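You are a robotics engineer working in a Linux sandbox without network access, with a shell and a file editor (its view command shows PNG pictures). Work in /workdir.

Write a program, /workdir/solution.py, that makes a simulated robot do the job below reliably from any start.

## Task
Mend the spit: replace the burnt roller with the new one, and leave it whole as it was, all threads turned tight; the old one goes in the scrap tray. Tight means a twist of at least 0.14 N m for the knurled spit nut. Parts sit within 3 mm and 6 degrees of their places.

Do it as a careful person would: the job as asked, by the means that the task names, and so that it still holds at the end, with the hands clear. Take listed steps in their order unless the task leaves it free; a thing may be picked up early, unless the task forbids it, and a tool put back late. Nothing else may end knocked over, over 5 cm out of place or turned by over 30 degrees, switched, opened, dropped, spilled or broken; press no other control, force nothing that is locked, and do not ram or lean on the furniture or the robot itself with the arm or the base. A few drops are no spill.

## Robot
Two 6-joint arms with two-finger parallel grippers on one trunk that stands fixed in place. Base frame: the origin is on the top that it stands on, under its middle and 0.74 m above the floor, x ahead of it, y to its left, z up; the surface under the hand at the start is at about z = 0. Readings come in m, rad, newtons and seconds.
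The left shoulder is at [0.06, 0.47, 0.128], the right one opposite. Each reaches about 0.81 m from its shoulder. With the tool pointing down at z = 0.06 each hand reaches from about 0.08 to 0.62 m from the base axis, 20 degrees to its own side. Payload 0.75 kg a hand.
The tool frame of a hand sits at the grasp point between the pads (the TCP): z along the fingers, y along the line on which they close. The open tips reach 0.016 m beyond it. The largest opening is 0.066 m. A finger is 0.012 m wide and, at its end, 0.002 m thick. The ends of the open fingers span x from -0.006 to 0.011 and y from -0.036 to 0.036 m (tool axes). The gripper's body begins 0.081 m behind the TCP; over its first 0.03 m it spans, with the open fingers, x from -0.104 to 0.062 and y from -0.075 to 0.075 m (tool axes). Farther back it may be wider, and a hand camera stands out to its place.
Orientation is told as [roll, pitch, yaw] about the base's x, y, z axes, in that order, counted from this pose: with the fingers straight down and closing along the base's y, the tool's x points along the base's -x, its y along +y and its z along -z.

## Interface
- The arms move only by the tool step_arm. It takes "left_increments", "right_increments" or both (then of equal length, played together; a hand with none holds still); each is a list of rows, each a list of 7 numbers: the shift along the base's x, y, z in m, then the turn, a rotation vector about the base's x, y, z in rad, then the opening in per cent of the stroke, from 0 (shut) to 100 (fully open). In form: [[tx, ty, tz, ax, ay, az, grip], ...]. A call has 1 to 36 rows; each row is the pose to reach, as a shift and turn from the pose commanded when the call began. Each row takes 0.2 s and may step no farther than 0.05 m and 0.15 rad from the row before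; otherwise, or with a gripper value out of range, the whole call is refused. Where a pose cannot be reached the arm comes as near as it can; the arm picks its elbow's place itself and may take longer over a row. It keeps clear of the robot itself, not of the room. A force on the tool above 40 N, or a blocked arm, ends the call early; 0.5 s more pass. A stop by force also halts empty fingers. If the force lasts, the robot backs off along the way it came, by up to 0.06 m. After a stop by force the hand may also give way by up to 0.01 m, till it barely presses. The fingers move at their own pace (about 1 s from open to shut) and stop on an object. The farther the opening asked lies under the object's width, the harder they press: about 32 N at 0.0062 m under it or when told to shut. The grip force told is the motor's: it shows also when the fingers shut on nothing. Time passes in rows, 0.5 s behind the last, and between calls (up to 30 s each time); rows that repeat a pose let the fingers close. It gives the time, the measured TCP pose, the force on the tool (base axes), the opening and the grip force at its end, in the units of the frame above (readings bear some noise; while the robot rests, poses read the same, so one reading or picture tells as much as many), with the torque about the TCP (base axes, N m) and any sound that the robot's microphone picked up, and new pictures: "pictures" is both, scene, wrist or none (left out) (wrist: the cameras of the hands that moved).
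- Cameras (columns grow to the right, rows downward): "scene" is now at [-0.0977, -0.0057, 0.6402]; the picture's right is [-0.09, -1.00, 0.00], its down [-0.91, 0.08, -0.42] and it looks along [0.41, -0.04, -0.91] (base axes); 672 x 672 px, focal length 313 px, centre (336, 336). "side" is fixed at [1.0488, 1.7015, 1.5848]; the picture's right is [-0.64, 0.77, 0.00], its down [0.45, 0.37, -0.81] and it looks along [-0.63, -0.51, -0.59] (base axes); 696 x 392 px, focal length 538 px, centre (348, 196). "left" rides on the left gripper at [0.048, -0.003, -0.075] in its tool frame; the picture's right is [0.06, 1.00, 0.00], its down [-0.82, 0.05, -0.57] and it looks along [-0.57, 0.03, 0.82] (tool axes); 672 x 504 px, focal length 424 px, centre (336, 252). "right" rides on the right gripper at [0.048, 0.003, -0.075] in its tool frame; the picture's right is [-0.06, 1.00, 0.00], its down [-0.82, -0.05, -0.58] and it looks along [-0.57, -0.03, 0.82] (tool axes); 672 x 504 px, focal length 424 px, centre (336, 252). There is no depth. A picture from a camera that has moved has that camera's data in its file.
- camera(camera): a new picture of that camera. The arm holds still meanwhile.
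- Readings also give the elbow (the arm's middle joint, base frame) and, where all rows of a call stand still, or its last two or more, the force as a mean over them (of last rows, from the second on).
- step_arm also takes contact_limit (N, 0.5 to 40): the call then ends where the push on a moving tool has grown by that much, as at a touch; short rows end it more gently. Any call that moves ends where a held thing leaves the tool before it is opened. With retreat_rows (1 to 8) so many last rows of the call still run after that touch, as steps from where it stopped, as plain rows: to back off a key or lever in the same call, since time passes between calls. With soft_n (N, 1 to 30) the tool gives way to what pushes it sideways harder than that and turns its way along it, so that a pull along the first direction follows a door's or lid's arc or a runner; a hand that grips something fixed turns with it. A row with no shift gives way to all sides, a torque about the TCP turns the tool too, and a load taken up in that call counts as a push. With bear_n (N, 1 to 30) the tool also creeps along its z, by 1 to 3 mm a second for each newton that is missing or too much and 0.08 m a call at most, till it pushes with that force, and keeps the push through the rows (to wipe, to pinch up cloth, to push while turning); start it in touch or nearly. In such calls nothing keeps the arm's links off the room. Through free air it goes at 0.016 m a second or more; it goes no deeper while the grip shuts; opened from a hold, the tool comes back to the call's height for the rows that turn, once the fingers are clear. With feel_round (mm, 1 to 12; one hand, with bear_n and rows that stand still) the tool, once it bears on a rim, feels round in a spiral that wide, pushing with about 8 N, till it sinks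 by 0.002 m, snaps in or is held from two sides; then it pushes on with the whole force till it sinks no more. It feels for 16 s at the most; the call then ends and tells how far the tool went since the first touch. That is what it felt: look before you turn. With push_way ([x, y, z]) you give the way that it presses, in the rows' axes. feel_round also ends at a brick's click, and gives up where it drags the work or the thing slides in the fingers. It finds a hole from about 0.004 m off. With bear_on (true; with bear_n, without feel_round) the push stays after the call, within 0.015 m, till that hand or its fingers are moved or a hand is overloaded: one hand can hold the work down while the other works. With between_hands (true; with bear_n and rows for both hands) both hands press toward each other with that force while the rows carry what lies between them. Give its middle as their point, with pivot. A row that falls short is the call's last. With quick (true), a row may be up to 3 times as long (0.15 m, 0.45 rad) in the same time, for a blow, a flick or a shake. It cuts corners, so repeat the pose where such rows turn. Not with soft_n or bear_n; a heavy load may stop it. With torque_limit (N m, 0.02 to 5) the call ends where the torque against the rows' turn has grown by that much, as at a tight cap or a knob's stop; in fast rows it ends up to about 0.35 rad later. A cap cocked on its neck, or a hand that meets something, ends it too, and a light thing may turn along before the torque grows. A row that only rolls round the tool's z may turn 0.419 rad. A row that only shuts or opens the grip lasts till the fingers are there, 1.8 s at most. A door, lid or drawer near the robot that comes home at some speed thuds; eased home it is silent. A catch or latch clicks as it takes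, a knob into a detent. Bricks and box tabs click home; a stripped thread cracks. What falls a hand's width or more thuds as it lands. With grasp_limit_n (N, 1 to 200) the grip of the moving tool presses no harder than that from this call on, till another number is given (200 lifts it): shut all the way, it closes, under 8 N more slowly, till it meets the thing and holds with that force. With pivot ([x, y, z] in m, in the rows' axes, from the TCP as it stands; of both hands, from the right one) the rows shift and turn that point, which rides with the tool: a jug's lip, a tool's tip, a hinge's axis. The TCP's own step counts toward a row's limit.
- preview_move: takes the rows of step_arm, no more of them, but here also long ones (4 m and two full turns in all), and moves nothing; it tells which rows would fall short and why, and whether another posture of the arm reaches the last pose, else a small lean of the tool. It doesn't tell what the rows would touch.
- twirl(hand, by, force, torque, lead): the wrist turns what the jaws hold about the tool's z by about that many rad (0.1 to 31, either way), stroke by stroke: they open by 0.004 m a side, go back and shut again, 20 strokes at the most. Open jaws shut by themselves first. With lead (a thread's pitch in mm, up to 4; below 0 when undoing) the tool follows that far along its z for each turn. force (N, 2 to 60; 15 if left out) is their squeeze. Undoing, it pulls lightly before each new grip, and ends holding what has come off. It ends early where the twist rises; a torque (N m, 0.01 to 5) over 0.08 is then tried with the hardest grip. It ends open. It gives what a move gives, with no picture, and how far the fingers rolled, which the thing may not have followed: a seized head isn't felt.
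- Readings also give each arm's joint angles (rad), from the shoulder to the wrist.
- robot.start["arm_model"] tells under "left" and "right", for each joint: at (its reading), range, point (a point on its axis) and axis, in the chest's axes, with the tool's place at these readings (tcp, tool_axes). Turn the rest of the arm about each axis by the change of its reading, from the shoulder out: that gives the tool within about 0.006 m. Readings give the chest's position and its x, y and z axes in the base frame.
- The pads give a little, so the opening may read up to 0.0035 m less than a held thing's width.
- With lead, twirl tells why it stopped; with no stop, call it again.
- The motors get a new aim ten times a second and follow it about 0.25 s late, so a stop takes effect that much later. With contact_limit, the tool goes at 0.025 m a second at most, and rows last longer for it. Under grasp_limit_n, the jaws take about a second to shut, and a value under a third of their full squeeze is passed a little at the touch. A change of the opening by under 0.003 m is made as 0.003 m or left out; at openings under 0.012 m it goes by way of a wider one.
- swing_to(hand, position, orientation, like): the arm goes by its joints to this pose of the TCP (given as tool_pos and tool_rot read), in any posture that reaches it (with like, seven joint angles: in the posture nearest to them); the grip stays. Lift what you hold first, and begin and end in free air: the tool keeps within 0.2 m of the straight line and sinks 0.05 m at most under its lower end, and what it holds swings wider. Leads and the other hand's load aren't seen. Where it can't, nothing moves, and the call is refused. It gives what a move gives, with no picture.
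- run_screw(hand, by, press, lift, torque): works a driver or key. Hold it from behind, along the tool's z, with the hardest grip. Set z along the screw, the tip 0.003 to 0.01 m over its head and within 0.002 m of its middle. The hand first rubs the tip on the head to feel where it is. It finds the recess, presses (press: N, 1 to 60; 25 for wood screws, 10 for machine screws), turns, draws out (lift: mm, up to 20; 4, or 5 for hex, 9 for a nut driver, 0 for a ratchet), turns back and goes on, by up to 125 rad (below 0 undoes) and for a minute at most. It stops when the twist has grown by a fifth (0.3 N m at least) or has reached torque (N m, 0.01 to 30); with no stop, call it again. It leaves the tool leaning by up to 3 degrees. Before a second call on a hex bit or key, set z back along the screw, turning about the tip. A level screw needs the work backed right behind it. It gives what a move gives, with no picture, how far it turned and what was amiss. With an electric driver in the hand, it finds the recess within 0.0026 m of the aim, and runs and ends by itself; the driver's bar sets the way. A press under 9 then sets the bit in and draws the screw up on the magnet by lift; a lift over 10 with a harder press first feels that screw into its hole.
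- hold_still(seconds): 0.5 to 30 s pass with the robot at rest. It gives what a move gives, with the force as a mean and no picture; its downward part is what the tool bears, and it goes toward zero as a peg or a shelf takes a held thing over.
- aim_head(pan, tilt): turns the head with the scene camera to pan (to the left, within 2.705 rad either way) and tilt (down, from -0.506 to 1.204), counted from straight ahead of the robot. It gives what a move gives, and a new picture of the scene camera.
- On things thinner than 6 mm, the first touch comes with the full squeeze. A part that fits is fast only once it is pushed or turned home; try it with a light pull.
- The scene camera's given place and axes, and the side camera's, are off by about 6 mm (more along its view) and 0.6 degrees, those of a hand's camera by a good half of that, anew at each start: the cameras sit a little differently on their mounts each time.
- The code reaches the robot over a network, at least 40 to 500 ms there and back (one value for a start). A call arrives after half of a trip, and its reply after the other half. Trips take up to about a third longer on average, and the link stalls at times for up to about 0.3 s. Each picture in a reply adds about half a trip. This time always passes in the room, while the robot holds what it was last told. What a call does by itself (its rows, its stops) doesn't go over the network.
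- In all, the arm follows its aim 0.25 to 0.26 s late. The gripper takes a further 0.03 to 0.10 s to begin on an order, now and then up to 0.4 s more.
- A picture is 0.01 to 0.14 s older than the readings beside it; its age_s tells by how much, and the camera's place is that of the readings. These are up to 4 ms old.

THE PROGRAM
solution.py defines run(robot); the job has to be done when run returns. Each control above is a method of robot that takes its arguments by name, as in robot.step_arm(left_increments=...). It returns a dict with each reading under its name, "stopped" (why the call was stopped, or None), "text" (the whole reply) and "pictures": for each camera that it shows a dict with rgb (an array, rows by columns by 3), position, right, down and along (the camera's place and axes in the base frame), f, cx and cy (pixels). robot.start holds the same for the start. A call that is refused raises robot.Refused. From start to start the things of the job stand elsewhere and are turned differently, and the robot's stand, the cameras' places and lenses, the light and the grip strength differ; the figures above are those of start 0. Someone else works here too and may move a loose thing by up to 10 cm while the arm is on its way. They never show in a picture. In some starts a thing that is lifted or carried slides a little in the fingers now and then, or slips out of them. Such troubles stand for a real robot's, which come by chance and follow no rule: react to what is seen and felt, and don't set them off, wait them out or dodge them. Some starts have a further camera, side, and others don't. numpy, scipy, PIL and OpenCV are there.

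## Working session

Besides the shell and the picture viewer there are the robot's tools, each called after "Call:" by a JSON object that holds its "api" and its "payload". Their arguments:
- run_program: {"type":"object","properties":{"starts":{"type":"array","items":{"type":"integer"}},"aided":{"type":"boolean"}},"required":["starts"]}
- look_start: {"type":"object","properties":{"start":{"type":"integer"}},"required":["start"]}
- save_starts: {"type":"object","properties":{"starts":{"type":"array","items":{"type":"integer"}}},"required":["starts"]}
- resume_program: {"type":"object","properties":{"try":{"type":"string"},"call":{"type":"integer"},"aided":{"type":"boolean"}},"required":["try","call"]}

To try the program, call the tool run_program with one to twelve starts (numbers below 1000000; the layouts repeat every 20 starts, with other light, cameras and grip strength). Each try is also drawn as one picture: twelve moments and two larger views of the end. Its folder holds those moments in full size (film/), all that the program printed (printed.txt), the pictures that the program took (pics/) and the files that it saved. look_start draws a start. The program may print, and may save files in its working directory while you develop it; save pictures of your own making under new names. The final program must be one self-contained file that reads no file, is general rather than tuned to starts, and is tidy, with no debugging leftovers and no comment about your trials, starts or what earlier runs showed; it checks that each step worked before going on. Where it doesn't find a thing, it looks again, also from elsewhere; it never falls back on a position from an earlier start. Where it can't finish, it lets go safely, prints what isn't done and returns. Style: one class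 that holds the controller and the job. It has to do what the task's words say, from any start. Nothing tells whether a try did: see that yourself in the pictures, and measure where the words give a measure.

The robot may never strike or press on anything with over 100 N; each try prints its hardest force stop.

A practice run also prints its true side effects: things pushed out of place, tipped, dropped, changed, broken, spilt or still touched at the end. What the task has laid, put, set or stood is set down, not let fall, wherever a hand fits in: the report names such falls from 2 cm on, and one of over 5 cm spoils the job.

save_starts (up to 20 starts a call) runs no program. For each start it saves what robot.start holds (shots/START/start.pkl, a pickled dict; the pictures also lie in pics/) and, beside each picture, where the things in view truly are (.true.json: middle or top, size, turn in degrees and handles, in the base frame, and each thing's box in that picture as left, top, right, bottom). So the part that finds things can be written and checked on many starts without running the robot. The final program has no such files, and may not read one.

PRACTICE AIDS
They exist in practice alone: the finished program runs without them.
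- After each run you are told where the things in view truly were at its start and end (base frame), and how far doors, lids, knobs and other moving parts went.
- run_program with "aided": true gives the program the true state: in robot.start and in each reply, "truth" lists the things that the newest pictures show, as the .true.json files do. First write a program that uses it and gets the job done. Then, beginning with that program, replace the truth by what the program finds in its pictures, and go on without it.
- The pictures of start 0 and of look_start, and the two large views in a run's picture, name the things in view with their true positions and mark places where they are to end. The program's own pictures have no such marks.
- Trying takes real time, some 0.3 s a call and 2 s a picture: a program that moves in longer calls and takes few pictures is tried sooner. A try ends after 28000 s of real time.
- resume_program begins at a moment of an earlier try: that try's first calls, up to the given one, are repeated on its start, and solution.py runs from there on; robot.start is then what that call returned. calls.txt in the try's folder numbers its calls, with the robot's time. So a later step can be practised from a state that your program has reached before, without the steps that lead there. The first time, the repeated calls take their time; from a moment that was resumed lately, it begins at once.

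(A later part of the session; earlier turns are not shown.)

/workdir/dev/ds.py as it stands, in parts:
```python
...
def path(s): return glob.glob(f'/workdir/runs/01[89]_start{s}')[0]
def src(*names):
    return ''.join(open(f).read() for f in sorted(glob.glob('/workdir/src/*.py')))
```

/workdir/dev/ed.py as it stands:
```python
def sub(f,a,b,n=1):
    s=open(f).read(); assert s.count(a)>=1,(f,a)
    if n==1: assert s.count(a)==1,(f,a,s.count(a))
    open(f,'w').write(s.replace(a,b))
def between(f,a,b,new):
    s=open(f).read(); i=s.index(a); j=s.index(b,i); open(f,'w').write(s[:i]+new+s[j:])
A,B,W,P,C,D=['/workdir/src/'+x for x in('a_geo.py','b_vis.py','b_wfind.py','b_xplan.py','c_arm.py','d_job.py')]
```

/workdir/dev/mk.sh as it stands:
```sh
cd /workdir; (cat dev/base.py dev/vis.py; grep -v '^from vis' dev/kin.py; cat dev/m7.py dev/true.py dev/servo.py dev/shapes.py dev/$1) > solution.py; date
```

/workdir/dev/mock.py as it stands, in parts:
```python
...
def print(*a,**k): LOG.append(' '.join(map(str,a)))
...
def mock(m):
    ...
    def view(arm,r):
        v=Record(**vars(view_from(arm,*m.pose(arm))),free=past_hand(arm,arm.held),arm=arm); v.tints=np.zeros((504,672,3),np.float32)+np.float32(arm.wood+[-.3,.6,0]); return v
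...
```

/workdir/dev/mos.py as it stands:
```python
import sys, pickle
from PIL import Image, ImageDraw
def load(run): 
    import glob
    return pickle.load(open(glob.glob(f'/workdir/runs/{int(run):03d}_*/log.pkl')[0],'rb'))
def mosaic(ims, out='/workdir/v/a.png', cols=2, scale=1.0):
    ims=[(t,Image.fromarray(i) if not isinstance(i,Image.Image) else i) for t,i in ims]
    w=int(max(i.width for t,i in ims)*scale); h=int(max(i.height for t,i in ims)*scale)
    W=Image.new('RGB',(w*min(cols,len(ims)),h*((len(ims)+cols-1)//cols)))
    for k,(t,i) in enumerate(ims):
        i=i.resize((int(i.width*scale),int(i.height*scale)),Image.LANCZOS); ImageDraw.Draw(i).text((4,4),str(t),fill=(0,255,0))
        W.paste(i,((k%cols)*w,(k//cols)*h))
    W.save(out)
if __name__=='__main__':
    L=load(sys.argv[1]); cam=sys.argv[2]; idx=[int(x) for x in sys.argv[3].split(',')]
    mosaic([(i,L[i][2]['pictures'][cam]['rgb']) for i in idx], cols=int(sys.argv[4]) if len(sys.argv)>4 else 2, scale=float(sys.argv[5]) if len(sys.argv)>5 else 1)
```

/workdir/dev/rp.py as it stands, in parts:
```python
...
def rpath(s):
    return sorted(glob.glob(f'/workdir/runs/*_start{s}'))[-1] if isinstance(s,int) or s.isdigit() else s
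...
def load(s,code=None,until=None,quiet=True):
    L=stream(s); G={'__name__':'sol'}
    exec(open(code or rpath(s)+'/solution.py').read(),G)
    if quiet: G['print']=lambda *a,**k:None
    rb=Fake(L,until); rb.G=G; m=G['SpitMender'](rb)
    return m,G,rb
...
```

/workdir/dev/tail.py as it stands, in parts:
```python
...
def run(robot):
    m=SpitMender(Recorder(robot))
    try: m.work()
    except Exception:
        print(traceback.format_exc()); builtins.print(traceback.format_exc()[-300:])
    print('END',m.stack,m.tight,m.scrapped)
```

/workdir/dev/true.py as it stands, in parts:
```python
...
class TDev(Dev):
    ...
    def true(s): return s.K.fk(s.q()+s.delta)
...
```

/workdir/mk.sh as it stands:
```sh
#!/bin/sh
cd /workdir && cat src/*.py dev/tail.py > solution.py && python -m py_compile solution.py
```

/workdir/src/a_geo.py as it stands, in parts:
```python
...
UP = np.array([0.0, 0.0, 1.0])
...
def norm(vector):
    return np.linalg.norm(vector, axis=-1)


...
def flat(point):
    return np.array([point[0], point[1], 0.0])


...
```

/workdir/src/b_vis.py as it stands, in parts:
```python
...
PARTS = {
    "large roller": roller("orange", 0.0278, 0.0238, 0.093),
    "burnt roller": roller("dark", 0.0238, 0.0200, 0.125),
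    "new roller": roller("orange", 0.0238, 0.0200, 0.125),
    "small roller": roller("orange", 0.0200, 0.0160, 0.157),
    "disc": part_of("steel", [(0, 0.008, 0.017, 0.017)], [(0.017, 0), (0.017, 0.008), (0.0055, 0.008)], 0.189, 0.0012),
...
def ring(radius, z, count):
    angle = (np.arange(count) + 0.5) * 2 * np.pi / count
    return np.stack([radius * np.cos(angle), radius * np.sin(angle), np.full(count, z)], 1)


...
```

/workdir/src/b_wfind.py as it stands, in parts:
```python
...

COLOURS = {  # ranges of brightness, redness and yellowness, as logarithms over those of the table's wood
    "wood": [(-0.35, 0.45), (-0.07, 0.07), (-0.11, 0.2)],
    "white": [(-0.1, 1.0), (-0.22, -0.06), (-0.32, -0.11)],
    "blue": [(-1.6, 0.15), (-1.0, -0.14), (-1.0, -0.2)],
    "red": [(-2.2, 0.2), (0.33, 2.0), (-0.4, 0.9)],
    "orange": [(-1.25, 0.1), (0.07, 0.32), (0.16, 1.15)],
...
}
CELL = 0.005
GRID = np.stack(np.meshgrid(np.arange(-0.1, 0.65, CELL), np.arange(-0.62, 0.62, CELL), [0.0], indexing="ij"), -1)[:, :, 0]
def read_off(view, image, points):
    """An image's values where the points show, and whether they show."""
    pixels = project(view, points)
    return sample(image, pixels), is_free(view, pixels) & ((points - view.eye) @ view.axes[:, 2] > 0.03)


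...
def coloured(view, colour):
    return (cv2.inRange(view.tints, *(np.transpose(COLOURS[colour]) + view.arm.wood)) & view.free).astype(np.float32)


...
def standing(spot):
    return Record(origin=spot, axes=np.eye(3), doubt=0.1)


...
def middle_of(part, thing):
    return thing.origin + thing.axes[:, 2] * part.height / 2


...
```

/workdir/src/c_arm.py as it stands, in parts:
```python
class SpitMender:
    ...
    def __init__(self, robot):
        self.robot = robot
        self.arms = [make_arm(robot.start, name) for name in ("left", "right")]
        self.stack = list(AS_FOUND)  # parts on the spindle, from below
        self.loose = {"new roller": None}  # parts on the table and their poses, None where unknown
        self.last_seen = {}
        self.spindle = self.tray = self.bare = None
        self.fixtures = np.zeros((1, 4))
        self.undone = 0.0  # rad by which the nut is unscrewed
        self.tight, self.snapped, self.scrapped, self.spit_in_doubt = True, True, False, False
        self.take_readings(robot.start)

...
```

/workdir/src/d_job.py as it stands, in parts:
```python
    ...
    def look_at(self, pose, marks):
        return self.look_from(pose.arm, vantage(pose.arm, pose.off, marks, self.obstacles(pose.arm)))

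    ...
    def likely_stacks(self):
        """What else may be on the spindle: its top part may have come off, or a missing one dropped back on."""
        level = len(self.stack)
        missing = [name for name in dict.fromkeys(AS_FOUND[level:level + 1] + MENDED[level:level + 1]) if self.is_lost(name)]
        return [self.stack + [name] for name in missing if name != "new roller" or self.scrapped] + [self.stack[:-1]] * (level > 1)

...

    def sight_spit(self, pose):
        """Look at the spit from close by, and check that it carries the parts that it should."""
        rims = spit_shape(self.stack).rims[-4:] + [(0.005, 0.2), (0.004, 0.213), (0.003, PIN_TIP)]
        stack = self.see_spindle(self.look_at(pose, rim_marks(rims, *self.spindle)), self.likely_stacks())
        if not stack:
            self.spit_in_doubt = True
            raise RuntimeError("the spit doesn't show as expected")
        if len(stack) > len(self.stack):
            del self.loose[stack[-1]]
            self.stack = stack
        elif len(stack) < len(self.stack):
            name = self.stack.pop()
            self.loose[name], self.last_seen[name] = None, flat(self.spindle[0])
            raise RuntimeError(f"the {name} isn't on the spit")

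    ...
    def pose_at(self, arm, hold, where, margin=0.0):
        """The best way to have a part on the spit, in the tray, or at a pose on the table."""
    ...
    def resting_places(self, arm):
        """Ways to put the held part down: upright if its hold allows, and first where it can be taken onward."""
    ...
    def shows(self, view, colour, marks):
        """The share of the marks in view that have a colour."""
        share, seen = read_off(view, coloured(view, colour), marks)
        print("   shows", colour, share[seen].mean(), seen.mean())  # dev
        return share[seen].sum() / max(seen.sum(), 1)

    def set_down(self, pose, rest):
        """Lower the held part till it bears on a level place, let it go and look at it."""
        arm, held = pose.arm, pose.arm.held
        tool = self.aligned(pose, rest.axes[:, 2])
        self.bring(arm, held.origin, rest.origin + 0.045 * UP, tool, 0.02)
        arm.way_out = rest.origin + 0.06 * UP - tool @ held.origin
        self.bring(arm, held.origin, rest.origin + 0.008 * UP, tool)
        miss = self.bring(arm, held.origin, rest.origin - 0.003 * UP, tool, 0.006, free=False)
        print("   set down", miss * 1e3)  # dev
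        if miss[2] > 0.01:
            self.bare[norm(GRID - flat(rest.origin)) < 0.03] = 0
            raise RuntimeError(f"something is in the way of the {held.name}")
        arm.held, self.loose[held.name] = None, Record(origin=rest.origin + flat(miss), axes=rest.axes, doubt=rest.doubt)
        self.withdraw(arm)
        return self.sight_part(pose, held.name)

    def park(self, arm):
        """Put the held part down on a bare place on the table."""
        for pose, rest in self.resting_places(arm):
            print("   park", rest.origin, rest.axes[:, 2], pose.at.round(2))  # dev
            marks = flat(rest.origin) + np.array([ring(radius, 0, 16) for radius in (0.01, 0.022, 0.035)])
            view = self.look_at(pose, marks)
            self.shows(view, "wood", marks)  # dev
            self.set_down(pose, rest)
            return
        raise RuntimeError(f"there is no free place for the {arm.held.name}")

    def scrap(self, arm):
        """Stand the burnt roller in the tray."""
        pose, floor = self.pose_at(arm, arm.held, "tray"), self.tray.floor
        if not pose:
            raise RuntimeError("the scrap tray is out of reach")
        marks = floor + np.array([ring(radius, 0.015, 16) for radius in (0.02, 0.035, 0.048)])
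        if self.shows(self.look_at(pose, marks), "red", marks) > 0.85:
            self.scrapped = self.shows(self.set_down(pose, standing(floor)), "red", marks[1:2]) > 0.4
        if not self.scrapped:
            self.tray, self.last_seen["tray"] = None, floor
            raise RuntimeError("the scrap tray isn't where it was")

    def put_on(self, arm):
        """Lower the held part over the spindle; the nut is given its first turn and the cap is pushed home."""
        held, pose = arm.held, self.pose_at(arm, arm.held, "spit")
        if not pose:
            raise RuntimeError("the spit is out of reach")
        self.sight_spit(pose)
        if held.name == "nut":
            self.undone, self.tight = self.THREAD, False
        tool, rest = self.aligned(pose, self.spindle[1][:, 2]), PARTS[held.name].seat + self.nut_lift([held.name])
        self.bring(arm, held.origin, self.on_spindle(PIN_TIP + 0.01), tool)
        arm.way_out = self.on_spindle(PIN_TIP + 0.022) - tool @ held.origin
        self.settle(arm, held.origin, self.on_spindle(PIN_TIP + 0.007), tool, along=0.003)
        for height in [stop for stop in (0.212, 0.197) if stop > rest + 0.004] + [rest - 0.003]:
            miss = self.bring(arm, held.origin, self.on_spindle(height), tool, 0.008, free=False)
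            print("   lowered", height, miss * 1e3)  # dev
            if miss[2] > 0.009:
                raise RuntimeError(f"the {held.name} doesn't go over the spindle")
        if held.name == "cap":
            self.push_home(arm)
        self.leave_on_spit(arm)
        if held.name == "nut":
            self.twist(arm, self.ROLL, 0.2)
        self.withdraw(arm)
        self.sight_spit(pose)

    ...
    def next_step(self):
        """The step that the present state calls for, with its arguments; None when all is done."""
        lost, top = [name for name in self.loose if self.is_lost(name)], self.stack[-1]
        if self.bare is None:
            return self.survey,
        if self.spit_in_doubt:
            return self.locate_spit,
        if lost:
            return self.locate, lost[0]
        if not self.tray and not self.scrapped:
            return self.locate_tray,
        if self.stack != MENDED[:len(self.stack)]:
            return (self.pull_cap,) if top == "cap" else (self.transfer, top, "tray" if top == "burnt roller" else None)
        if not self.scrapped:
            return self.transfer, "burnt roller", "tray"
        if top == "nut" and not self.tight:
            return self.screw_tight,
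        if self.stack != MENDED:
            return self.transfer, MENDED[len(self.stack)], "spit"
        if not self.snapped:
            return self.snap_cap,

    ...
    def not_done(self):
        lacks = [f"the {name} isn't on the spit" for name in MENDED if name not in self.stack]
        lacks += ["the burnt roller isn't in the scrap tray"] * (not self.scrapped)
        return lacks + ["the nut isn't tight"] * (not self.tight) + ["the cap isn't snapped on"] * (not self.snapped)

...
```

```bash
cd /workdir/dev && cat > e40.py <<'EOF'
from ed import *
between(W,'COLOURS = {','CELL = 0.005','''COLOURS = [  # ranges of brightness, redness and yellowness, as logarithms over those of the table's wood
    ("wood", (-0.35, 0.45), (-0.07, 0.07), (-0.11, 0.2)),
    ("shaded wood", (-0.9, 0.45), (-0.12, 0.1), (-0.11, 0.33)),
    ("white", (-0.1, 1.0), (-0.22, -0.06), (-0.32, -0.11)),
    ("blue", (-1.6, 0.15), (-1.0, -0.14), (-1.0, -0.2)),
    ("red", (-2.2, 0.5), (0.33, 2.0), (-0.4, 0.9)),
    ("red", (-2.2, 1.0), (0.15, 0.33), (-0.4, 0.05)),  # in glare
    ("orange", (-1.25, 0.1), (0.07, 0.32), (0.16, 1.15)),
    ("brass", (-2.0, 0.3), (-0.05, 0.4), (1.0, 3.0)),
    ("dark", (-4.0, -1.1), (-0.3, 0.45), (-0.5, 1.0)),
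    ("steel", (-1.1, 1.0), (-0.25, -0.04), (-0.35, -0.08)),
]
''')
sub(W,'''    return (cv2.inRange(view.tints, *(np.transpose(COLOURS[colour]) + view.arm.wood)) & view.free).astype(np.float32)
''','''    masks = [cv2.inRange(view.tints, *(np.transpose(ranges) + view.arm.wood)) for name, *ranges in COLOURS if name == colour]
    return (np.max(masks, 0) & view.free).astype(np.float32)
''')
EOF
python e40.py; cat > t24.py <<'EOF'
from ds import *
exec(src()); import builtins; print=builtins.print
def full(d):
    v=Record(**d); c=cv2.GaussianBlur(v.rgb.astype(np.float32),(0,0),.8); v.lab=cv2.cvtColor(c/255,cv2.COLOR_RGB2Lab); v.tints=np.log(c+8)@np.float32([[1/3,1,0],[1/3,-1,1],[1/3,0,-1]]); v.arm=Record(wood=v.wood); return v
for f in sorted(glob.glob('/tmp/sh1*.pkl')):
    out=[]
    for o in pickle.load(open(f,'rb')):
        v=full(o['v']); c={'red':'red','wood':'shaded wood'}[o['kind']]; sh,seen=read_off(v,coloured(v,c),o['marks']); out.append(f"{c[0]}{sh[seen].mean():.2f}/{seen.mean():.2f}")
    print(f,*out)
EOF
python t24.py; cat mock.py; cat ds.py
```

```text
/tmp/sh120.pkl s1.00/0.08 s1.00/0.94 s1.00/0.85 s1.00/0.83 r1.00/0.81 s0.95/0.90 s0.98/0.92 r1.00/0.81 r1.00/1.00 s1.00/0.96
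/tmp/sh122.pkl s1.00/0.98 s1.00/0.90 s1.00/0.92 s1.00/0.92 r1.00/0.69 r1.00/0.75
/tmp/sh125.pkl s1.00/0.98 s0.99/0.94 s1.00/0.98 s0.98/1.00 r1.00/0.77 r1.00/1.00
/tmp/sh126.pkl s1.00/0.94 s1.00/0.94 s0.99/0.96 s1.00/0.88 r1.00/0.73 r1.00/0.75
/tmp/sh130.pkl s1.00/1.00 s1.00/0.94 s0.99/1.00 s1.00/0.98 r1.00/0.75 s0.98/0.94 r1.00/0.77 s1.00/0.90 r1.00/0.85 s1.00/0.90 r1.00/0.83 s1.00/0.94 r1.00/0.81 s1.00/0.90 r1.00/0.75
/tmp/sh132.pkl s1.00/0.90 s1.00/0.92 s0.99/0.94 s1.00/0.94 s1.00/1.00 r1.00/0.73 s0.99/0.81 r1.00/0.73 r1.00/1.00 s1.00/0.94
/tmp/sh144.pkl s1.00/0.94 s1.00/0.94 s1.00/0.94 s1.00/0.92 r1.00/0.75 s1.00/0.83 r1.00/0.71 s1.00/0.85 r1.00/0.73 s1.00/0.88 r1.00/0.81 s1.00/0.85 r1.00/0.71 s0.99/0.90 r1.00/0.73
/tmp/sh148.pkl s1.00/0.98 s1.00/1.00 s1.00/0.92 s0.96/1.00 r1.00/0.83 r1.00/0.75
from ds import *
import re,builtins,time,traceback
exec(src()); MAX_SETBACKS=2
LOG=[]
def print(*a,**k): LOG.append(' '.join(map(str,a)))
def prepared(s):
    f=f'/tmp/prep{s}.pkl'
    L=loadlog(path(s)); m=SpitMender(Record(start=L[0][2]))
    if not os.path.exists(f):
        views=[];T={}
        for n,k,r in L:
            for t in r.get('truth') or []: T.setdefault(t['name'],t)
        for n,k,r in L[1:]:
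            m.take_readings(r); views+=[make_view(a,r['pictures'][a.name]) for a in m.arms if a.name in r['pictures']]
        for a in m.arms: a.wood=wood_tint([v for v in views if v.arm is a])
        m.spindle=calibrate(m.arms,views,AS_FOUND,flat(T['spit stand']['centre']),about_z(np.radians(T['spit stand']['yaw'])))
        pickle.dump((m.spindle,*map_table(views,m.spindle[0]),find_tray(views),find_part(views,PARTS['new roller'],m.taken()),[(a.offset,a.mount,a.wood) for a in m.arms],T),open(f,'wb'))
    m.spindle,m.bare,m.fixtures,m.tray,m.loose['new roller'],am,m.T=pickle.load(open(f,'rb'))
    for a,x in zip(m.arms,am): a.offset,a.mount,a.wood=x
    m.take_readings(L[0][2])
    return m
def mock(m):
    st=Record(t=0,pics=0,calls=0,minroom=(1,''),reach=0)
    def send(arm,aims,grips=None,**o):
        assert 1<=len(aims)<=36
        p,A=arm.aim
        for a,B in aims:
            lim=(.15,.45) if o.get('quick') else (.05,.419)
            assert norm(a-p)<=lim[0] and norm(turn_of(B@A.T))<=lim[1],(norm(a-p),norm(turn_of(B@A.T)))
            p,A=a,B; arm.q=inverse(arm,p,A,arm.q+sag(arm,arm.q)); q=arm.q; arm.q=q-sag(arm,q-sag(arm,q))
            if not within_reach(arm,m.joints(arm),-.025) and abs(arm.q[4])>.3: st.reach+=1; print('   REACH',arm.name,arm.q.round(2))
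            r=room(arm,m.joints(arm),m.obstacles(arm,*(['spit','tray',*m.loose] if arm.way_out is not None else [])))
            if r<st.minroom[0]: st.minroom=(round(r,3),[l for l in LOG if l.startswith('STEP')][-1],arm.name,m.pose(arm)[0].round(2))
        arm.aim=p,A; st.t+=.2*len(aims)+.8; st.calls+=1; st.pics+=o.get('pictures')=='wrist'
        if grips: arm.grip=grips[-1]; arm.width=arm.grip*.00066
        m.heard='snap'
        return {'text':'torque grew' if 'torque_limit' in o and m.undone<5 else '','stopped':None,arm.name+'_ft_torque':0}
    m.send=send; FRICTION[:]=0
    def view(arm,r):
        v=Record(**vars(view_from(arm,*m.pose(arm))),free=past_hand(arm,arm.held),arm=arm); v.tints=np.zeros((504,672,3),np.float32)+np.float32(arm.wood+[-.3,.6,0]); return v
    m.view=view
    def see(v,stacks=()):
        e=edges_in(v,spit_shape(m.stack),*m.spindle)[1]; print('   vis',is_free(v,e).mean().round(2),is_free(v,project(v,m.on_spindle(.222)[None]))); return m.stack
    m.see_spindle=see
    m.sight_part=lambda pose,name: m.look_at(pose,rim_marks(PARTS[name].shape.rims,m.loose[name].origin,m.loose[name].axes))
    def grasp(arm,name,f): m.set_grip(arm,0); arm.width=2*PARTS[name].radius
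    m.grasp=grasp; m.stays_behind=lambda a,r:(m.bring(a,np.zeros(3),m.pose(a)[0]+r*UP,m.pose(a)[1]),1)
    m.robot=Record(Refused=KeyboardInterrupt)
    return st
if __name__=='__main__':
  for s in range(int(sys.argv[1]),int(sys.argv[2])):
    LOG.clear(); m=prepared(s); st=mock(m); t=time.time()
    try: m.work()
    except Exception: LOG.append('Setback '+traceback.format_exc()[-700:])
    open(f'/tmp/mock{s}.txt','w').write('\n'.join(l for l in LOG if 'miss' not in l))
    builtins.print(s,m.stack==MENDED,'t',round(st.t),'pics',st.pics,'reach',st.reach,'room',st.minroom,'cpu',round(time.time()-t),' '.join(''.join(re.search(r' (l|r)(?:eft|ight) (-?\d+)',l).groups()) for l in LOG if l.startswith('   grip')),[l for l in LOG if l.startswith('Setback')])
import sys,glob,pickle,os
os.environ['OFFLINE']='1'
sys.path.insert(0,'/workdir/dev')
from lg import loadlog
from mos import mosaic
import numpy as np, cv2
np.set_printoptions(precision=4, suppress=True, linewidth=200)
def path(s): return glob.glob(f'/workdir/runs/01[89]_start{s}')[0]
def src(*names):
    return ''.join(open(f).read() for f in sorted(glob.glob('/workdir/src/*.py')))
```

```bash
cd /workdir/dev && cat > e41.py <<'EOF'
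from ed import *
sub(C,'''        self.tight, self.snapped, self.scrapped, self.spit_in_doubt = True, True, False, False
''','''        self.tight, self.snapped, self.spit_in_doubt = True, True, False
''')
sub(D,'''if name != "new roller" or self.scrapped]''','''if name != "new roller" or self.scrapped()]''')
sub(D,'''    def sight_spit(self, pose):''','''    def scrapped(self):
        thing = self.loose.get("burnt roller")
        return bool(thing and self.tray and norm(middle_of(PARTS["burnt roller"], thing) - self.tray.floor) < 0.06)

    def sight_spit(self, pose):''')
between(D,'''        for pose, rest in self.resting_places(arm):
            print("   park"''','''    def put_on(self''','''        pose, rest = next(self.resting_places(arm), (None, None))
        if not pose:
            raise RuntimeError(f"there is no free place for the {arm.held.name}")
        print("   park", rest.origin, rest.axes[:, 2], pose.at.round(2))  # dev
        marks = flat(rest.origin) + np.array([ring(radius, 0, 16) for radius in (0.01, 0.022, 0.035)])
        if self.shows(self.look_at(pose, marks), "shaded wood", marks) < 0.7:
            self.avoid(rest.origin, arm.held.name)
        self.set_down(pose, rest)

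    def scrap(self, arm):
        """Stand the burnt roller in the tray, which has to show under it before and round it after."""
        pose, floor = self.pose_at(arm, arm.held, "tray"), self.tray.floor
        if not pose:
            raise RuntimeError("the scrap tray is out of reach")
        marks = floor + np.array([ring(radius, 0.015, 16) for radius in (0.02, 0.035, 0.048)])
        seen_here_twice = norm(floor - self.last_seen.get("tray", UP)) < 0.01
        if (self.shows(self.look_at(pose, marks), "red", marks) < (0.5 if seen_here_twice else 0.85)
                or self.shows(self.set_down(pose, standing(floor)), "red", marks[1:2]) < 0.5):
            self.tray, self.last_seen["tray"] = None, floor
            raise RuntimeError("the scrap tray isn't where it was")

''')
sub(D,'''            self.bare[norm(GRID - flat(rest.origin)) < 0.03] = 0
            raise RuntimeError(f"something is in the way of the {held.name}")
''','''            self.avoid(rest.origin, held.name)
''')
sub(D,'''    def set_down(self, pose, rest):''','''    def avoid(self, spot, name):
        self.bare[norm(GRID - flat(spot)) < 0.04] = 0
        raise RuntimeError(f"something is in the way of the {name}")

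    def set_down(self, pose, rest):''')
sub(D,'''        if not self.tray and not self.scrapped:''','''        if not self.tray:''')
sub(D,'''        if not self.scrapped:
            return self.transfer''','''        if not self.scrapped():
            return self.transfer''')
sub(D,'''(not self.scrapped)''','''(not self.scrapped())''')
sub('/workdir/dev/tail.py','m.scrapped)','m.scrapped())')
sub('/workdir/dev/mock.py',"v.tints=np.zeros((504,672,3),np.float32)+np.float32(arm.wood+[-.3,.6,0]); return v","v.tints=np.zeros((504,672,3),np.float32)+np.float32(arm.wood+[-.3,.6,0]); return v\n    m.shows=lambda *a:1")
EOF
python e41.py; cd ..; ./mk.sh; for s in 021_start120 020_start129; do echo == $s; grep -n -B6 -A22 "left the fingers" runs/$s/dbg.txt | cut -c1-260; done; python - <<'EOF'
import json,glob
f=glob.glob('/workdir/shots/*/pics/*scene*.true.json')[0]
print(open(f).read()[:3000])
EOF
```

```text
== 021_start120
164-[183 416]    grip new roller right 6.0 [ 1.27  0.62  1.32  0.12  1.18 -1.39]
165-[185 424]    part new roller 0.93 1.0 0.93 [187.99  19.74   0.86] [-1.91  0.36  0.  ] [ 0. -0.  1.]
166-[187 427]       miss [-0.65  0.15  3.23]
167-[188 428]       miss [ 0.32 -0.55  0.14]
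168-[189 430]    grasp new roller 0.043
169-[190 433]    !! ['stopped in row 5 (right hand): the held thing left the tool; the commanded pose is now the measured one']
170:[190 433] Setback: the new roller has left the fingers
171-[191 434]    anchor [-0.05  0.31 -0.73 -2.02  0.68  1.44]
172-[193 437] STEP locate ('new roller',)
173-[198 452]    cand [ 0.41 -0.27  0.02] [ 0.7   0.7  -0.12] 0.68 0.73
174-[198 452]    cand [ 0.16 -0.44  0.02] [ 1.    0.   -0.07] 0.69 0.66
175-[198 452]    cand [ 0.17 -0.19  0.02] [-1.    0.02 -0.09] 0.7 0.94
176-[198 452]    cand [0.18 0.01 0.  ] [0.01 0.02 1.  ] 0.9 0.69
177-[198 452]    cand [ 0.13 -0.2   0.02] [ 0.99  0.01 -0.11] 0.6 0.78
178-[198 452]    cand [ 0.16 -0.43  0.02] [ 0.99 -0.   -0.11] 0.64 0.48
179-[198 452]    cand [0.18 0.01 0.  ] [0.01 0.02 1.  ] 0.9 0.67
180-[198 452]    cand [0.19 0.01 0.  ] [0.02 0.02 1.  ] 0.92 0.65
181-[198 452] STEP transfer ('new roller', 'spit')
182-[198 452]    grip new roller right 6.0 [ 1.28  0.59  1.36  0.11  1.17 -1.12]
183-[200 462]    any way up 57.29999999999997 57.29999999999997 [ 0. -0.  1.]
184-[200 462]    part new roller 0.9 1.0 0.88 [182.19  12.2    1.02] [-4.33 -0.64 -2.13] [ 0. -0.  1.]
185-[202 465]       miss [-1.8   0.08  4.25]
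186-[203 466]       miss [1.69 0.5  1.96]
187-[204 467]       miss [-0.07  0.42  2.09]
188-[205 470]    grasp new roller 0.042
189-[207 476]    held new roller 0.45 [ 7.04  0.07 34.48] [0.21 0.07 1.75] [-0.02 -0.21  0.01]
190-[207 476]    spindle 0.83 1.0 [54] [138.68 -98.85 226.19] [ 0.11 -0.42]
191-[208 478]       miss [ 1.39 -0.21  1.26]
192-[209 479]       miss [-0.01  0.4   1.06]
--
199-[216 495]    part small roller 0.93 1.0 0.34 [284.96 -65.47   0.28] [-0.02 -0.35  0.17] [ 0.   -0.01  1.  ]
200-[218 498]       miss [-0.81  0.19  3.42]
201-[219 499]       miss [1.2  0.99 1.85]
202-[220 500]       miss [-0.77  0.48  1.71]
203-[221 502]    grasp small roller 0.0338
204-[222 505]    !! ['stopped in row 5 (right hand): the held thing left the tool; the commanded pose is now the measured one']
205:[222 505] Setback: the small roller has left the fingers
206-[223 506]    anchor [0. 0. 0. 0. 0. 0.]
207-[225 509] STEP locate ('small roller',)
208-[229 523]    cand [ 0.28 -0.08  0.  ] [ 0.01 -0.03  1.  ] 0.89 0.5
209-[229 523]    cand [ 0.29 -0.08  0.  ] [ 0.01 -0.03  1.  ] 0.91 0.66
210-[229 523]    cand [ 0.29 -0.08  0.  ] [ 0.02 -0.02  1.  ] 0.85 0.77
211-[229 523]    cand [-0.02  0.07  0.02] [-0.69 -0.71 -0.12] 0.65 0.72
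212-[229 523] STEP transfer ('small roller', 'spit')
213-[229 523]    grip small roller right 6.0 [ 1.02  0.4   1.69  0.07  0.94 -0.32]
214-[230 529]    any way up 53.04999999999997 53.59999999999999 [ 0.01 -0.01  1.  ]
215-[230 529]    part small roller 0.93 1.0 0.42 [285.1  -74.8    0.18] [-1.    1.73 -2.48] [ 0.01 -0.01  1.  ]
216-[232 532]       miss [-0.85  0.5   2.43]
217-[233 533]       miss [ 0.6  -1.17 -0.67]
218-[234 535]    grasp small roller 0.035
219-[236 542]    held small roller 0.79 [ 4.51 -0.02 30.08] [-0.3  -0.02  0.1 ] [ 0.24  0.25 -0.03]
220-[236 542]    spindle 0.75 1.0 [53, 15] [138.84 -98.46 226.29] [ 0.32 -0.39]
221-[237 543]       miss [ 0.54 -0.73  2.98]
222-[238 545]       miss [-0.1   1.32  2.92]
223-[239 546]       miss [ 0.23 -0.5   2.94]
224-[240 547]    lowered 0.212 [0.34 0.46 0.13]
225-[241 548]    lowered 0.197 [-0.54  0.55  0.23]
226-[242 550]    lowered 0.154 [-0.43  1.44  3.24]
227-[245 556]    spindle 0.7 1.0 [51, 22] [138.91 -97.84 226.24] [ 0.44 -0.15]
== 020_start129
134-[169 350]    grip small roller [('right', -0.6, array([0.8 , 0.29, 1.87, 0.  , 0.97, 0.02]))] 0.0
135-[171 357]    part small roller 0.77 1.0 0.68 [ 329.21 -189.73   -0.52] [-0.47  0.25 -0.31] [ 0.09 -0.14]
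136-[173 360]       miss [ 0.68 -1.46  1.81]
137-[174 361]       miss [ 0.54 -0.19  1.17]
138-[175 364]    grasp small roller 0.0346
139-[176 366]    !! ['stopped in row 5 (right hand): the held thing left the tool; the commanded pose is now the measured one']
140:[176 366] Setback: the small roller has left the fingers
141-[178 370] STEP locate ('small roller',)
142-[182 381]    cand [ 0.34 -0.21  0.  ] [-0.01  0.01] 0.85 0.65
143-[182 381]    cand [ 0.34 -0.22  0.  ] [-0.01 -0.02] 0.96 0.51
144-[182 381]    cand [ 0.34 -0.22  0.  ] [ 0.02 -0.02] 0.93 0.57
145-[182 381]    cand [ 0.35 -0.22  0.  ] [ 0.01 -0.02] 0.87 0.62
146-[182 381] STEP transfer ('small roller', 'spit')
147-[182 381]    grip small roller [('right', -0.61, array([ 0.72,  0.22,  1.97,  0.02,  0.88, -0.07]))] 3.0
148-[183 385]    part small roller 0.9 1.0 0.65 [ 342.94 -214.34   -0.64] [ 1.26  2.44 -3.55] [ 0.1  -0.17]
149-[185 388]       miss [-1.24  1.03  7.43]
150-[186 389]       miss [1.07 1.46 5.53]
151-[187 390]       miss [ 0.89 -0.54  2.99]
152-[188 391]       miss [2.58 1.09 4.37]
153-[190 395]    grasp small roller 0.0336
154-[192 399]    held small roller 0.78 [ 5.75 -0.07 32.81] [-0.26 -0.07 -0.16] [ 0.12  0.13 -0.01]
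155-[192 399]    spindle 0.85 1.0 [183.84 -16.78 226.31] [0.06 0.29]
156-[193 401]       miss [2.44 1.6  4.16]
157-[194 402]       miss [ 1.06  2.61 -1.07]
158-[195 403]       miss [ 0.22  0.3  -1.06]
159-[196 404]    lowered 0.212 [ 1.05  1.4  -0.61]
160-[197 405]    lowered 0.197 [ 1.05  1.04 -0.75]
161-[198 407]    lowered 0.154 [-0.81  0.96  3.87]
162-[201 412]    spindle 0.82 1.0 [183.02 -16.7  226.39] [0.06 0.13]
--
166-[204 420]       miss [-0.1  -4.35  5.39]
167-[205 421]       miss [-0.31 -0.33  3.65]
168-[206 422]       miss [ 0.02 -0.4   3.7 ]
169-[207 422]       miss [0.37 0.06 3.56]
170-[209 426]    grasp disc 0.0317
171-[210 428]    !! ['stopped in row 2 (right hand): the held thing left the tool; the commanded pose is now the measured one']
172:[210 428] Setback: the disc has left the fingers
173-[212 432] STEP locate ('disc',)
174-[216 445]    cand [ 0.15 -0.22  0.  ] [0.01 0.  ] 0.9 0.86
175-[216 445]    cand [ 0.15 -0.23  0.  ] [-0.01  0.01] 0.93 0.78
176-[216 445]    cand [ 0.15 -0.22  0.  ] [0.02 0.01] 0.93 0.91
177-[216 445]    cand [ 0.16 -0.23  0.  ] [-0.01  0.01] 0.79 0.58
178-[216 445] STEP transfer ('disc', 'spit')
179-[216 445]    grip disc [('right', -0.71, array([ 1.21, -0.06,  2.41, -0.01,  0.75, -0.09]))] 3.0
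180-[217 450]    part disc 0.95 1.0 0.88 [ 152.51 -224.47    1.71] [-0.82  2.72 -1.43] [-0.17 -0.37]
181-[219 453]       miss [-0.   -2.74  2.25]
182-[220 454]       miss [ 0.38 -0.7   0.49]
183-[221 456]    grasp disc 0.0317
184-[223 462]    held disc 0.98 [ 4.42 -0.06 19.15] [-0.27 -0.06  1.2 ] [ 0.02 -0.06 -0.  ]
185-[223 462]    spindle 0.79 0.72 [183.46 -16.78 226.45] [-0.03  0.13]
186-[224 464]       miss [ 1.88  3.74 -1.78]
187-[225 464]       miss [ 1.03  1.97 -3.08]
188-[226 465]       miss [ 0.2   2.65 -4.58]
189-[227 466]       miss [-0.51  0.91 -5.14]
190-[229 469]    lowered 0.212 [-0.1   1.58 -2.7 ]
191-[230 470]    lowered 0.197 [-0.6   0.42 -4.2 ]
192-[231 471]    lowered 0.186 [ 0.03 -0.56  3.83]
193-[234 476]    spindle 0.76 0.79 [183.22 -16.86 226.63] [-0.01  0.06]
194-[234 476] STEP transfer ('nut', 'spit')
{"time_s": 0.0, "things": [{"name": "spit stand", "centre": [0.211, 0.019, 0.03], "size": [0.136, 0.136, 0.06], "yaw": 63.0, "tilt": 0, "foot_top_z": [0.0, 0.06], "box": [344, 284, 423, 357]}, {"name": "spit spindle", "centre": [0.211, 0.019, 0.121], "size": [0.06, 0.06, 0.21], "yaw": 63.0, "tilt": 0, "foot_top_z": [0.016, 0.226], "box": [375, 295, 403, 316]}, {"name": "large roller", "centre": [0.211, 0.019, 0.109], "size": [0.054, 0.054, 0.032], "yaw": 63.0, "tilt": 0, "foot_top_z": [0.093, 0.125], "box": [376, 292, 403, 315]}, {"name": "new roller", "centre": [0.158, 0.295, 0.026], "size": [0.046, 0.046, 0.032], "yaw": 161.0, "tilt": 0, "foot_top_z": [0.01, 0.042], "box": [259, 289, 280, 312]}, {"name": "small roller", "centre": [0.211, 0.019, 0.173], "size": [0.039, 0.039, 0.032], "yaw": 63.0, "tilt": 0, "foot_top_z": [0.157, 0.189], "box": [384, 278, 406, 297]}, {"name": "end disc", "centre": [0.211, 0.019, 0.193], "size": [0.032, 0.034, 0.008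], "yaw": 63.0, "tilt": 0, "foot_top_z": [0.189, 0.197], "box": [389, 271, 408, 287]}, {"name": "knurled spit nut", "centre": [0.211, 0.019, 0.205], "size": [0.027, 0.028, 0.014], "yaw": 63.0, "tilt": 0, "foot_top_z": [0.198, 0.212], "box": [391, 266, 408, 282]}, {"name": "spit end cap", "centre": [0.211, 0.019, 0.225], "size": [0.018, 0.018, 0.023], "yaw": 63.0, "tilt": 0, "foot_top_z": [0.213, 0.236], "box": [396, 261, 408, 275]}, {"name": "burnt roller", "centre": [0.211, 0.019, 0.141], "size": [0.046, 0.046, 0.032], "yaw": 63.0, "tilt": 0, "foot_top_z": [0.125, 0.157], "box": [380, 285, 405, 306]}, {"name": "cone spit scrap", "top": [0.34, 0.194, 0.004], "size": [0.144, 0.114], "yaw": 43.0}, {"name": "scrap tray", "centre": [0.34, 0.194, 0.018], "size": [0.15, 0.12, 0.035], "yaw": 43.0, "tilt": 0, "foot_top_z": [0.0, 0.035], "box": [303, 223, 366, 287]}, {"name": "roller board", "centre": [0.167, 0.266, 0.01], "size": [0.1, 0.1, 0.019], "yaw": 35.0, "tilt": 0, "foot_top_z": [0.0, 0.019], "box": [259, 282, 307, 327]}]}
```

```bash
cd /workdir && grep -rh "File \"" runs/*/printed.txt runs/*/dbg.txt 2>/dev/null | sort | uniq -c | sort -rn | head -5; ls runs/021_start120; ls shots | head -50; for s in 120 138; do head -3 runs/021_start$s/calls.txt; done; python - <<'EOF'
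import sys; sys.path.insert(0,'/workdir/dev')
from rp import *
import pickle
for s in (100,120,104,124,144):
    with open(rpath(s)+'/log.pkl','rb') as f: r=pickle.load(f)[2]
    print(s,r['left_tool_pos'],r['right_tool_pos'],r.get('head pan, tilt'))
EOF
```

```text
      1   File "solution.py", line 264, in run
      1   File "solution.py", line 256, in see_spit
      1   File "solution.py", line 246, in true_view
      1   File "<frozen runpy>", line 88, in _run_code
      1   File "<frozen runpy>", line 203, in _run_module_as_main
calls.txt
dbg.txt
film
film.png
log.pkl
pics
printed.txt
solution.py
0
1
10
11
12
13
14
15
16
17
18
19
2
3
4
5
6
7
8
9
1 0.9 s swing_to
2 3.1 s step_arm
3 4.9 s step_arm
1 1.0 s swing_to
2 3.4 s step_arm
3 5.5 s step_armTraceback (most recent call last):
  File "<stdin>", line 6, in <module>
TypeError: tuple indices must be integers or slices, not str
```

```bash
cd /workdir && python - <<'EOF'
import sys; sys.path.insert(0,'/workdir/dev')
from rp import *
import pickle
for s in (120,124,144,128,148):
    with open(rpath(s)+'/log.pkl','rb') as f: r=pickle.load(f)[2]
    print(s,r['left_tool_pos'],r['right_tool_pos'],r.get('head pan, tilt'), list(r.keys()) if s==120 else '')
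for s in range(20):
    r=pickle.load(open(f'/workdir/shots/{s}/start.pkl','rb')); print(s,r['left_tool_pos'],r['right_tool_pos'],r.get('head pan, tilt'))
EOF
```

```text
120 [0.3007, 0.4697, 0.3389] [0.2814, -0.309, 0.3436] None ['stopped', 'text', 'time_s', 'left_tool_pos', 'left_tool_rot', 'left_force', 'left_ft_torque', 'left_gripper_width', 'left_grasp_force', 'left_joint angles', 'left_elbow', 'right_tool_pos', 'right_tool_rot', 'right_force', 'right_ft_torque', 'right_gripper_width', 'right_grasp_force', 'right_joint angles', 'right_elbow', 'chest position', 'chest axes', 'pictures', 'arm_model']
124 [0.2625, 0.1234, 0.3429] [0.3008, -0.4699, 0.3261] [0.194, 1.183] 
144 [0.2994, 0.1903, 0.3429] [0.3009, -0.47, 0.3261] None 
128 [0.301, 0.4705, 0.3428] [0.2795, -0.2176, 0.3435] None 
148 [0.3009, 0.4703, 0.3423] [0.3087, -0.2831, 0.3442] [-0.466, 1.119] 
0 [0.3004, 0.4698, 0.326] [0.2677, -0.2316, 0.3708] [-0.091, 1.141]
1 [0.3084, 0.2837, 0.3436] [0.3003, -0.47, 0.3263] [0.169, 1.201]
2 [0.3004, 0.4699, 0.3403] [0.3165, -0.3752, 0.3434] None
3 [0.2949, 0.1972, 0.3429] [0.3004, -0.4702, 0.3267] [0.36, 1.201]
4 [0.2969, 0.1935, 0.343] [0.2744, -0.0959, 0.3412] [0.096, 1.201]
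5 [0.2925, 0.2001, 0.3432] [0.3009, -0.4699, 0.3264] None
6 [0.2936, 0.4351, 0.3441] [0.3009, -0.4701, 0.3263] None
7 [0.2805, 0.3105, 0.3709] [0.3003, -0.47, 0.3261] [0.377, 1.061]
8 [0.3011, 0.4703, 0.3428] [0.2862, -0.2091, 0.3435] [-0.454, 1.122]
9 [0.2548, 0.1391, 0.3424] [0.2674, -0.1118, 0.3422] None
10 [0.3001, 0.4702, 0.3264] [0.2856, -0.3061, 0.3753] None
11 [0.3, 0.1891, 0.3426] [0.3003, -0.4701, 0.3264] None
12 [0.3009, 0.4697, 0.3635] [0.2928, -0.2002, 0.367] [0.138, 0.998]
13 [0.2797, 0.2187, 0.343] [0.3004, -0.4699, 0.3267] None
14 [0.3006, 0.4703, 0.3403] [0.2945, -0.3986, 0.344] None
15 [0.2807, 0.3109, 0.3442] [0.3008, -0.4695, 0.3261] [0.623, 1.086]
16 [0.2782, 0.3128, 0.3655] [0.3004, -0.4699, 0.3264] None
17 [0.3005, 0.4706, 0.3405] [0.2735, -0.2255, 0.3435] [0.187, 1.087]
18 [0.3004, 0.4701, 0.341] [0.3023, -0.3825, 0.3444] None
19 [0.3036, 0.1827, 0.3433] [0.3005, -0.4699, 0.3263] [0.161, 1.073]
```

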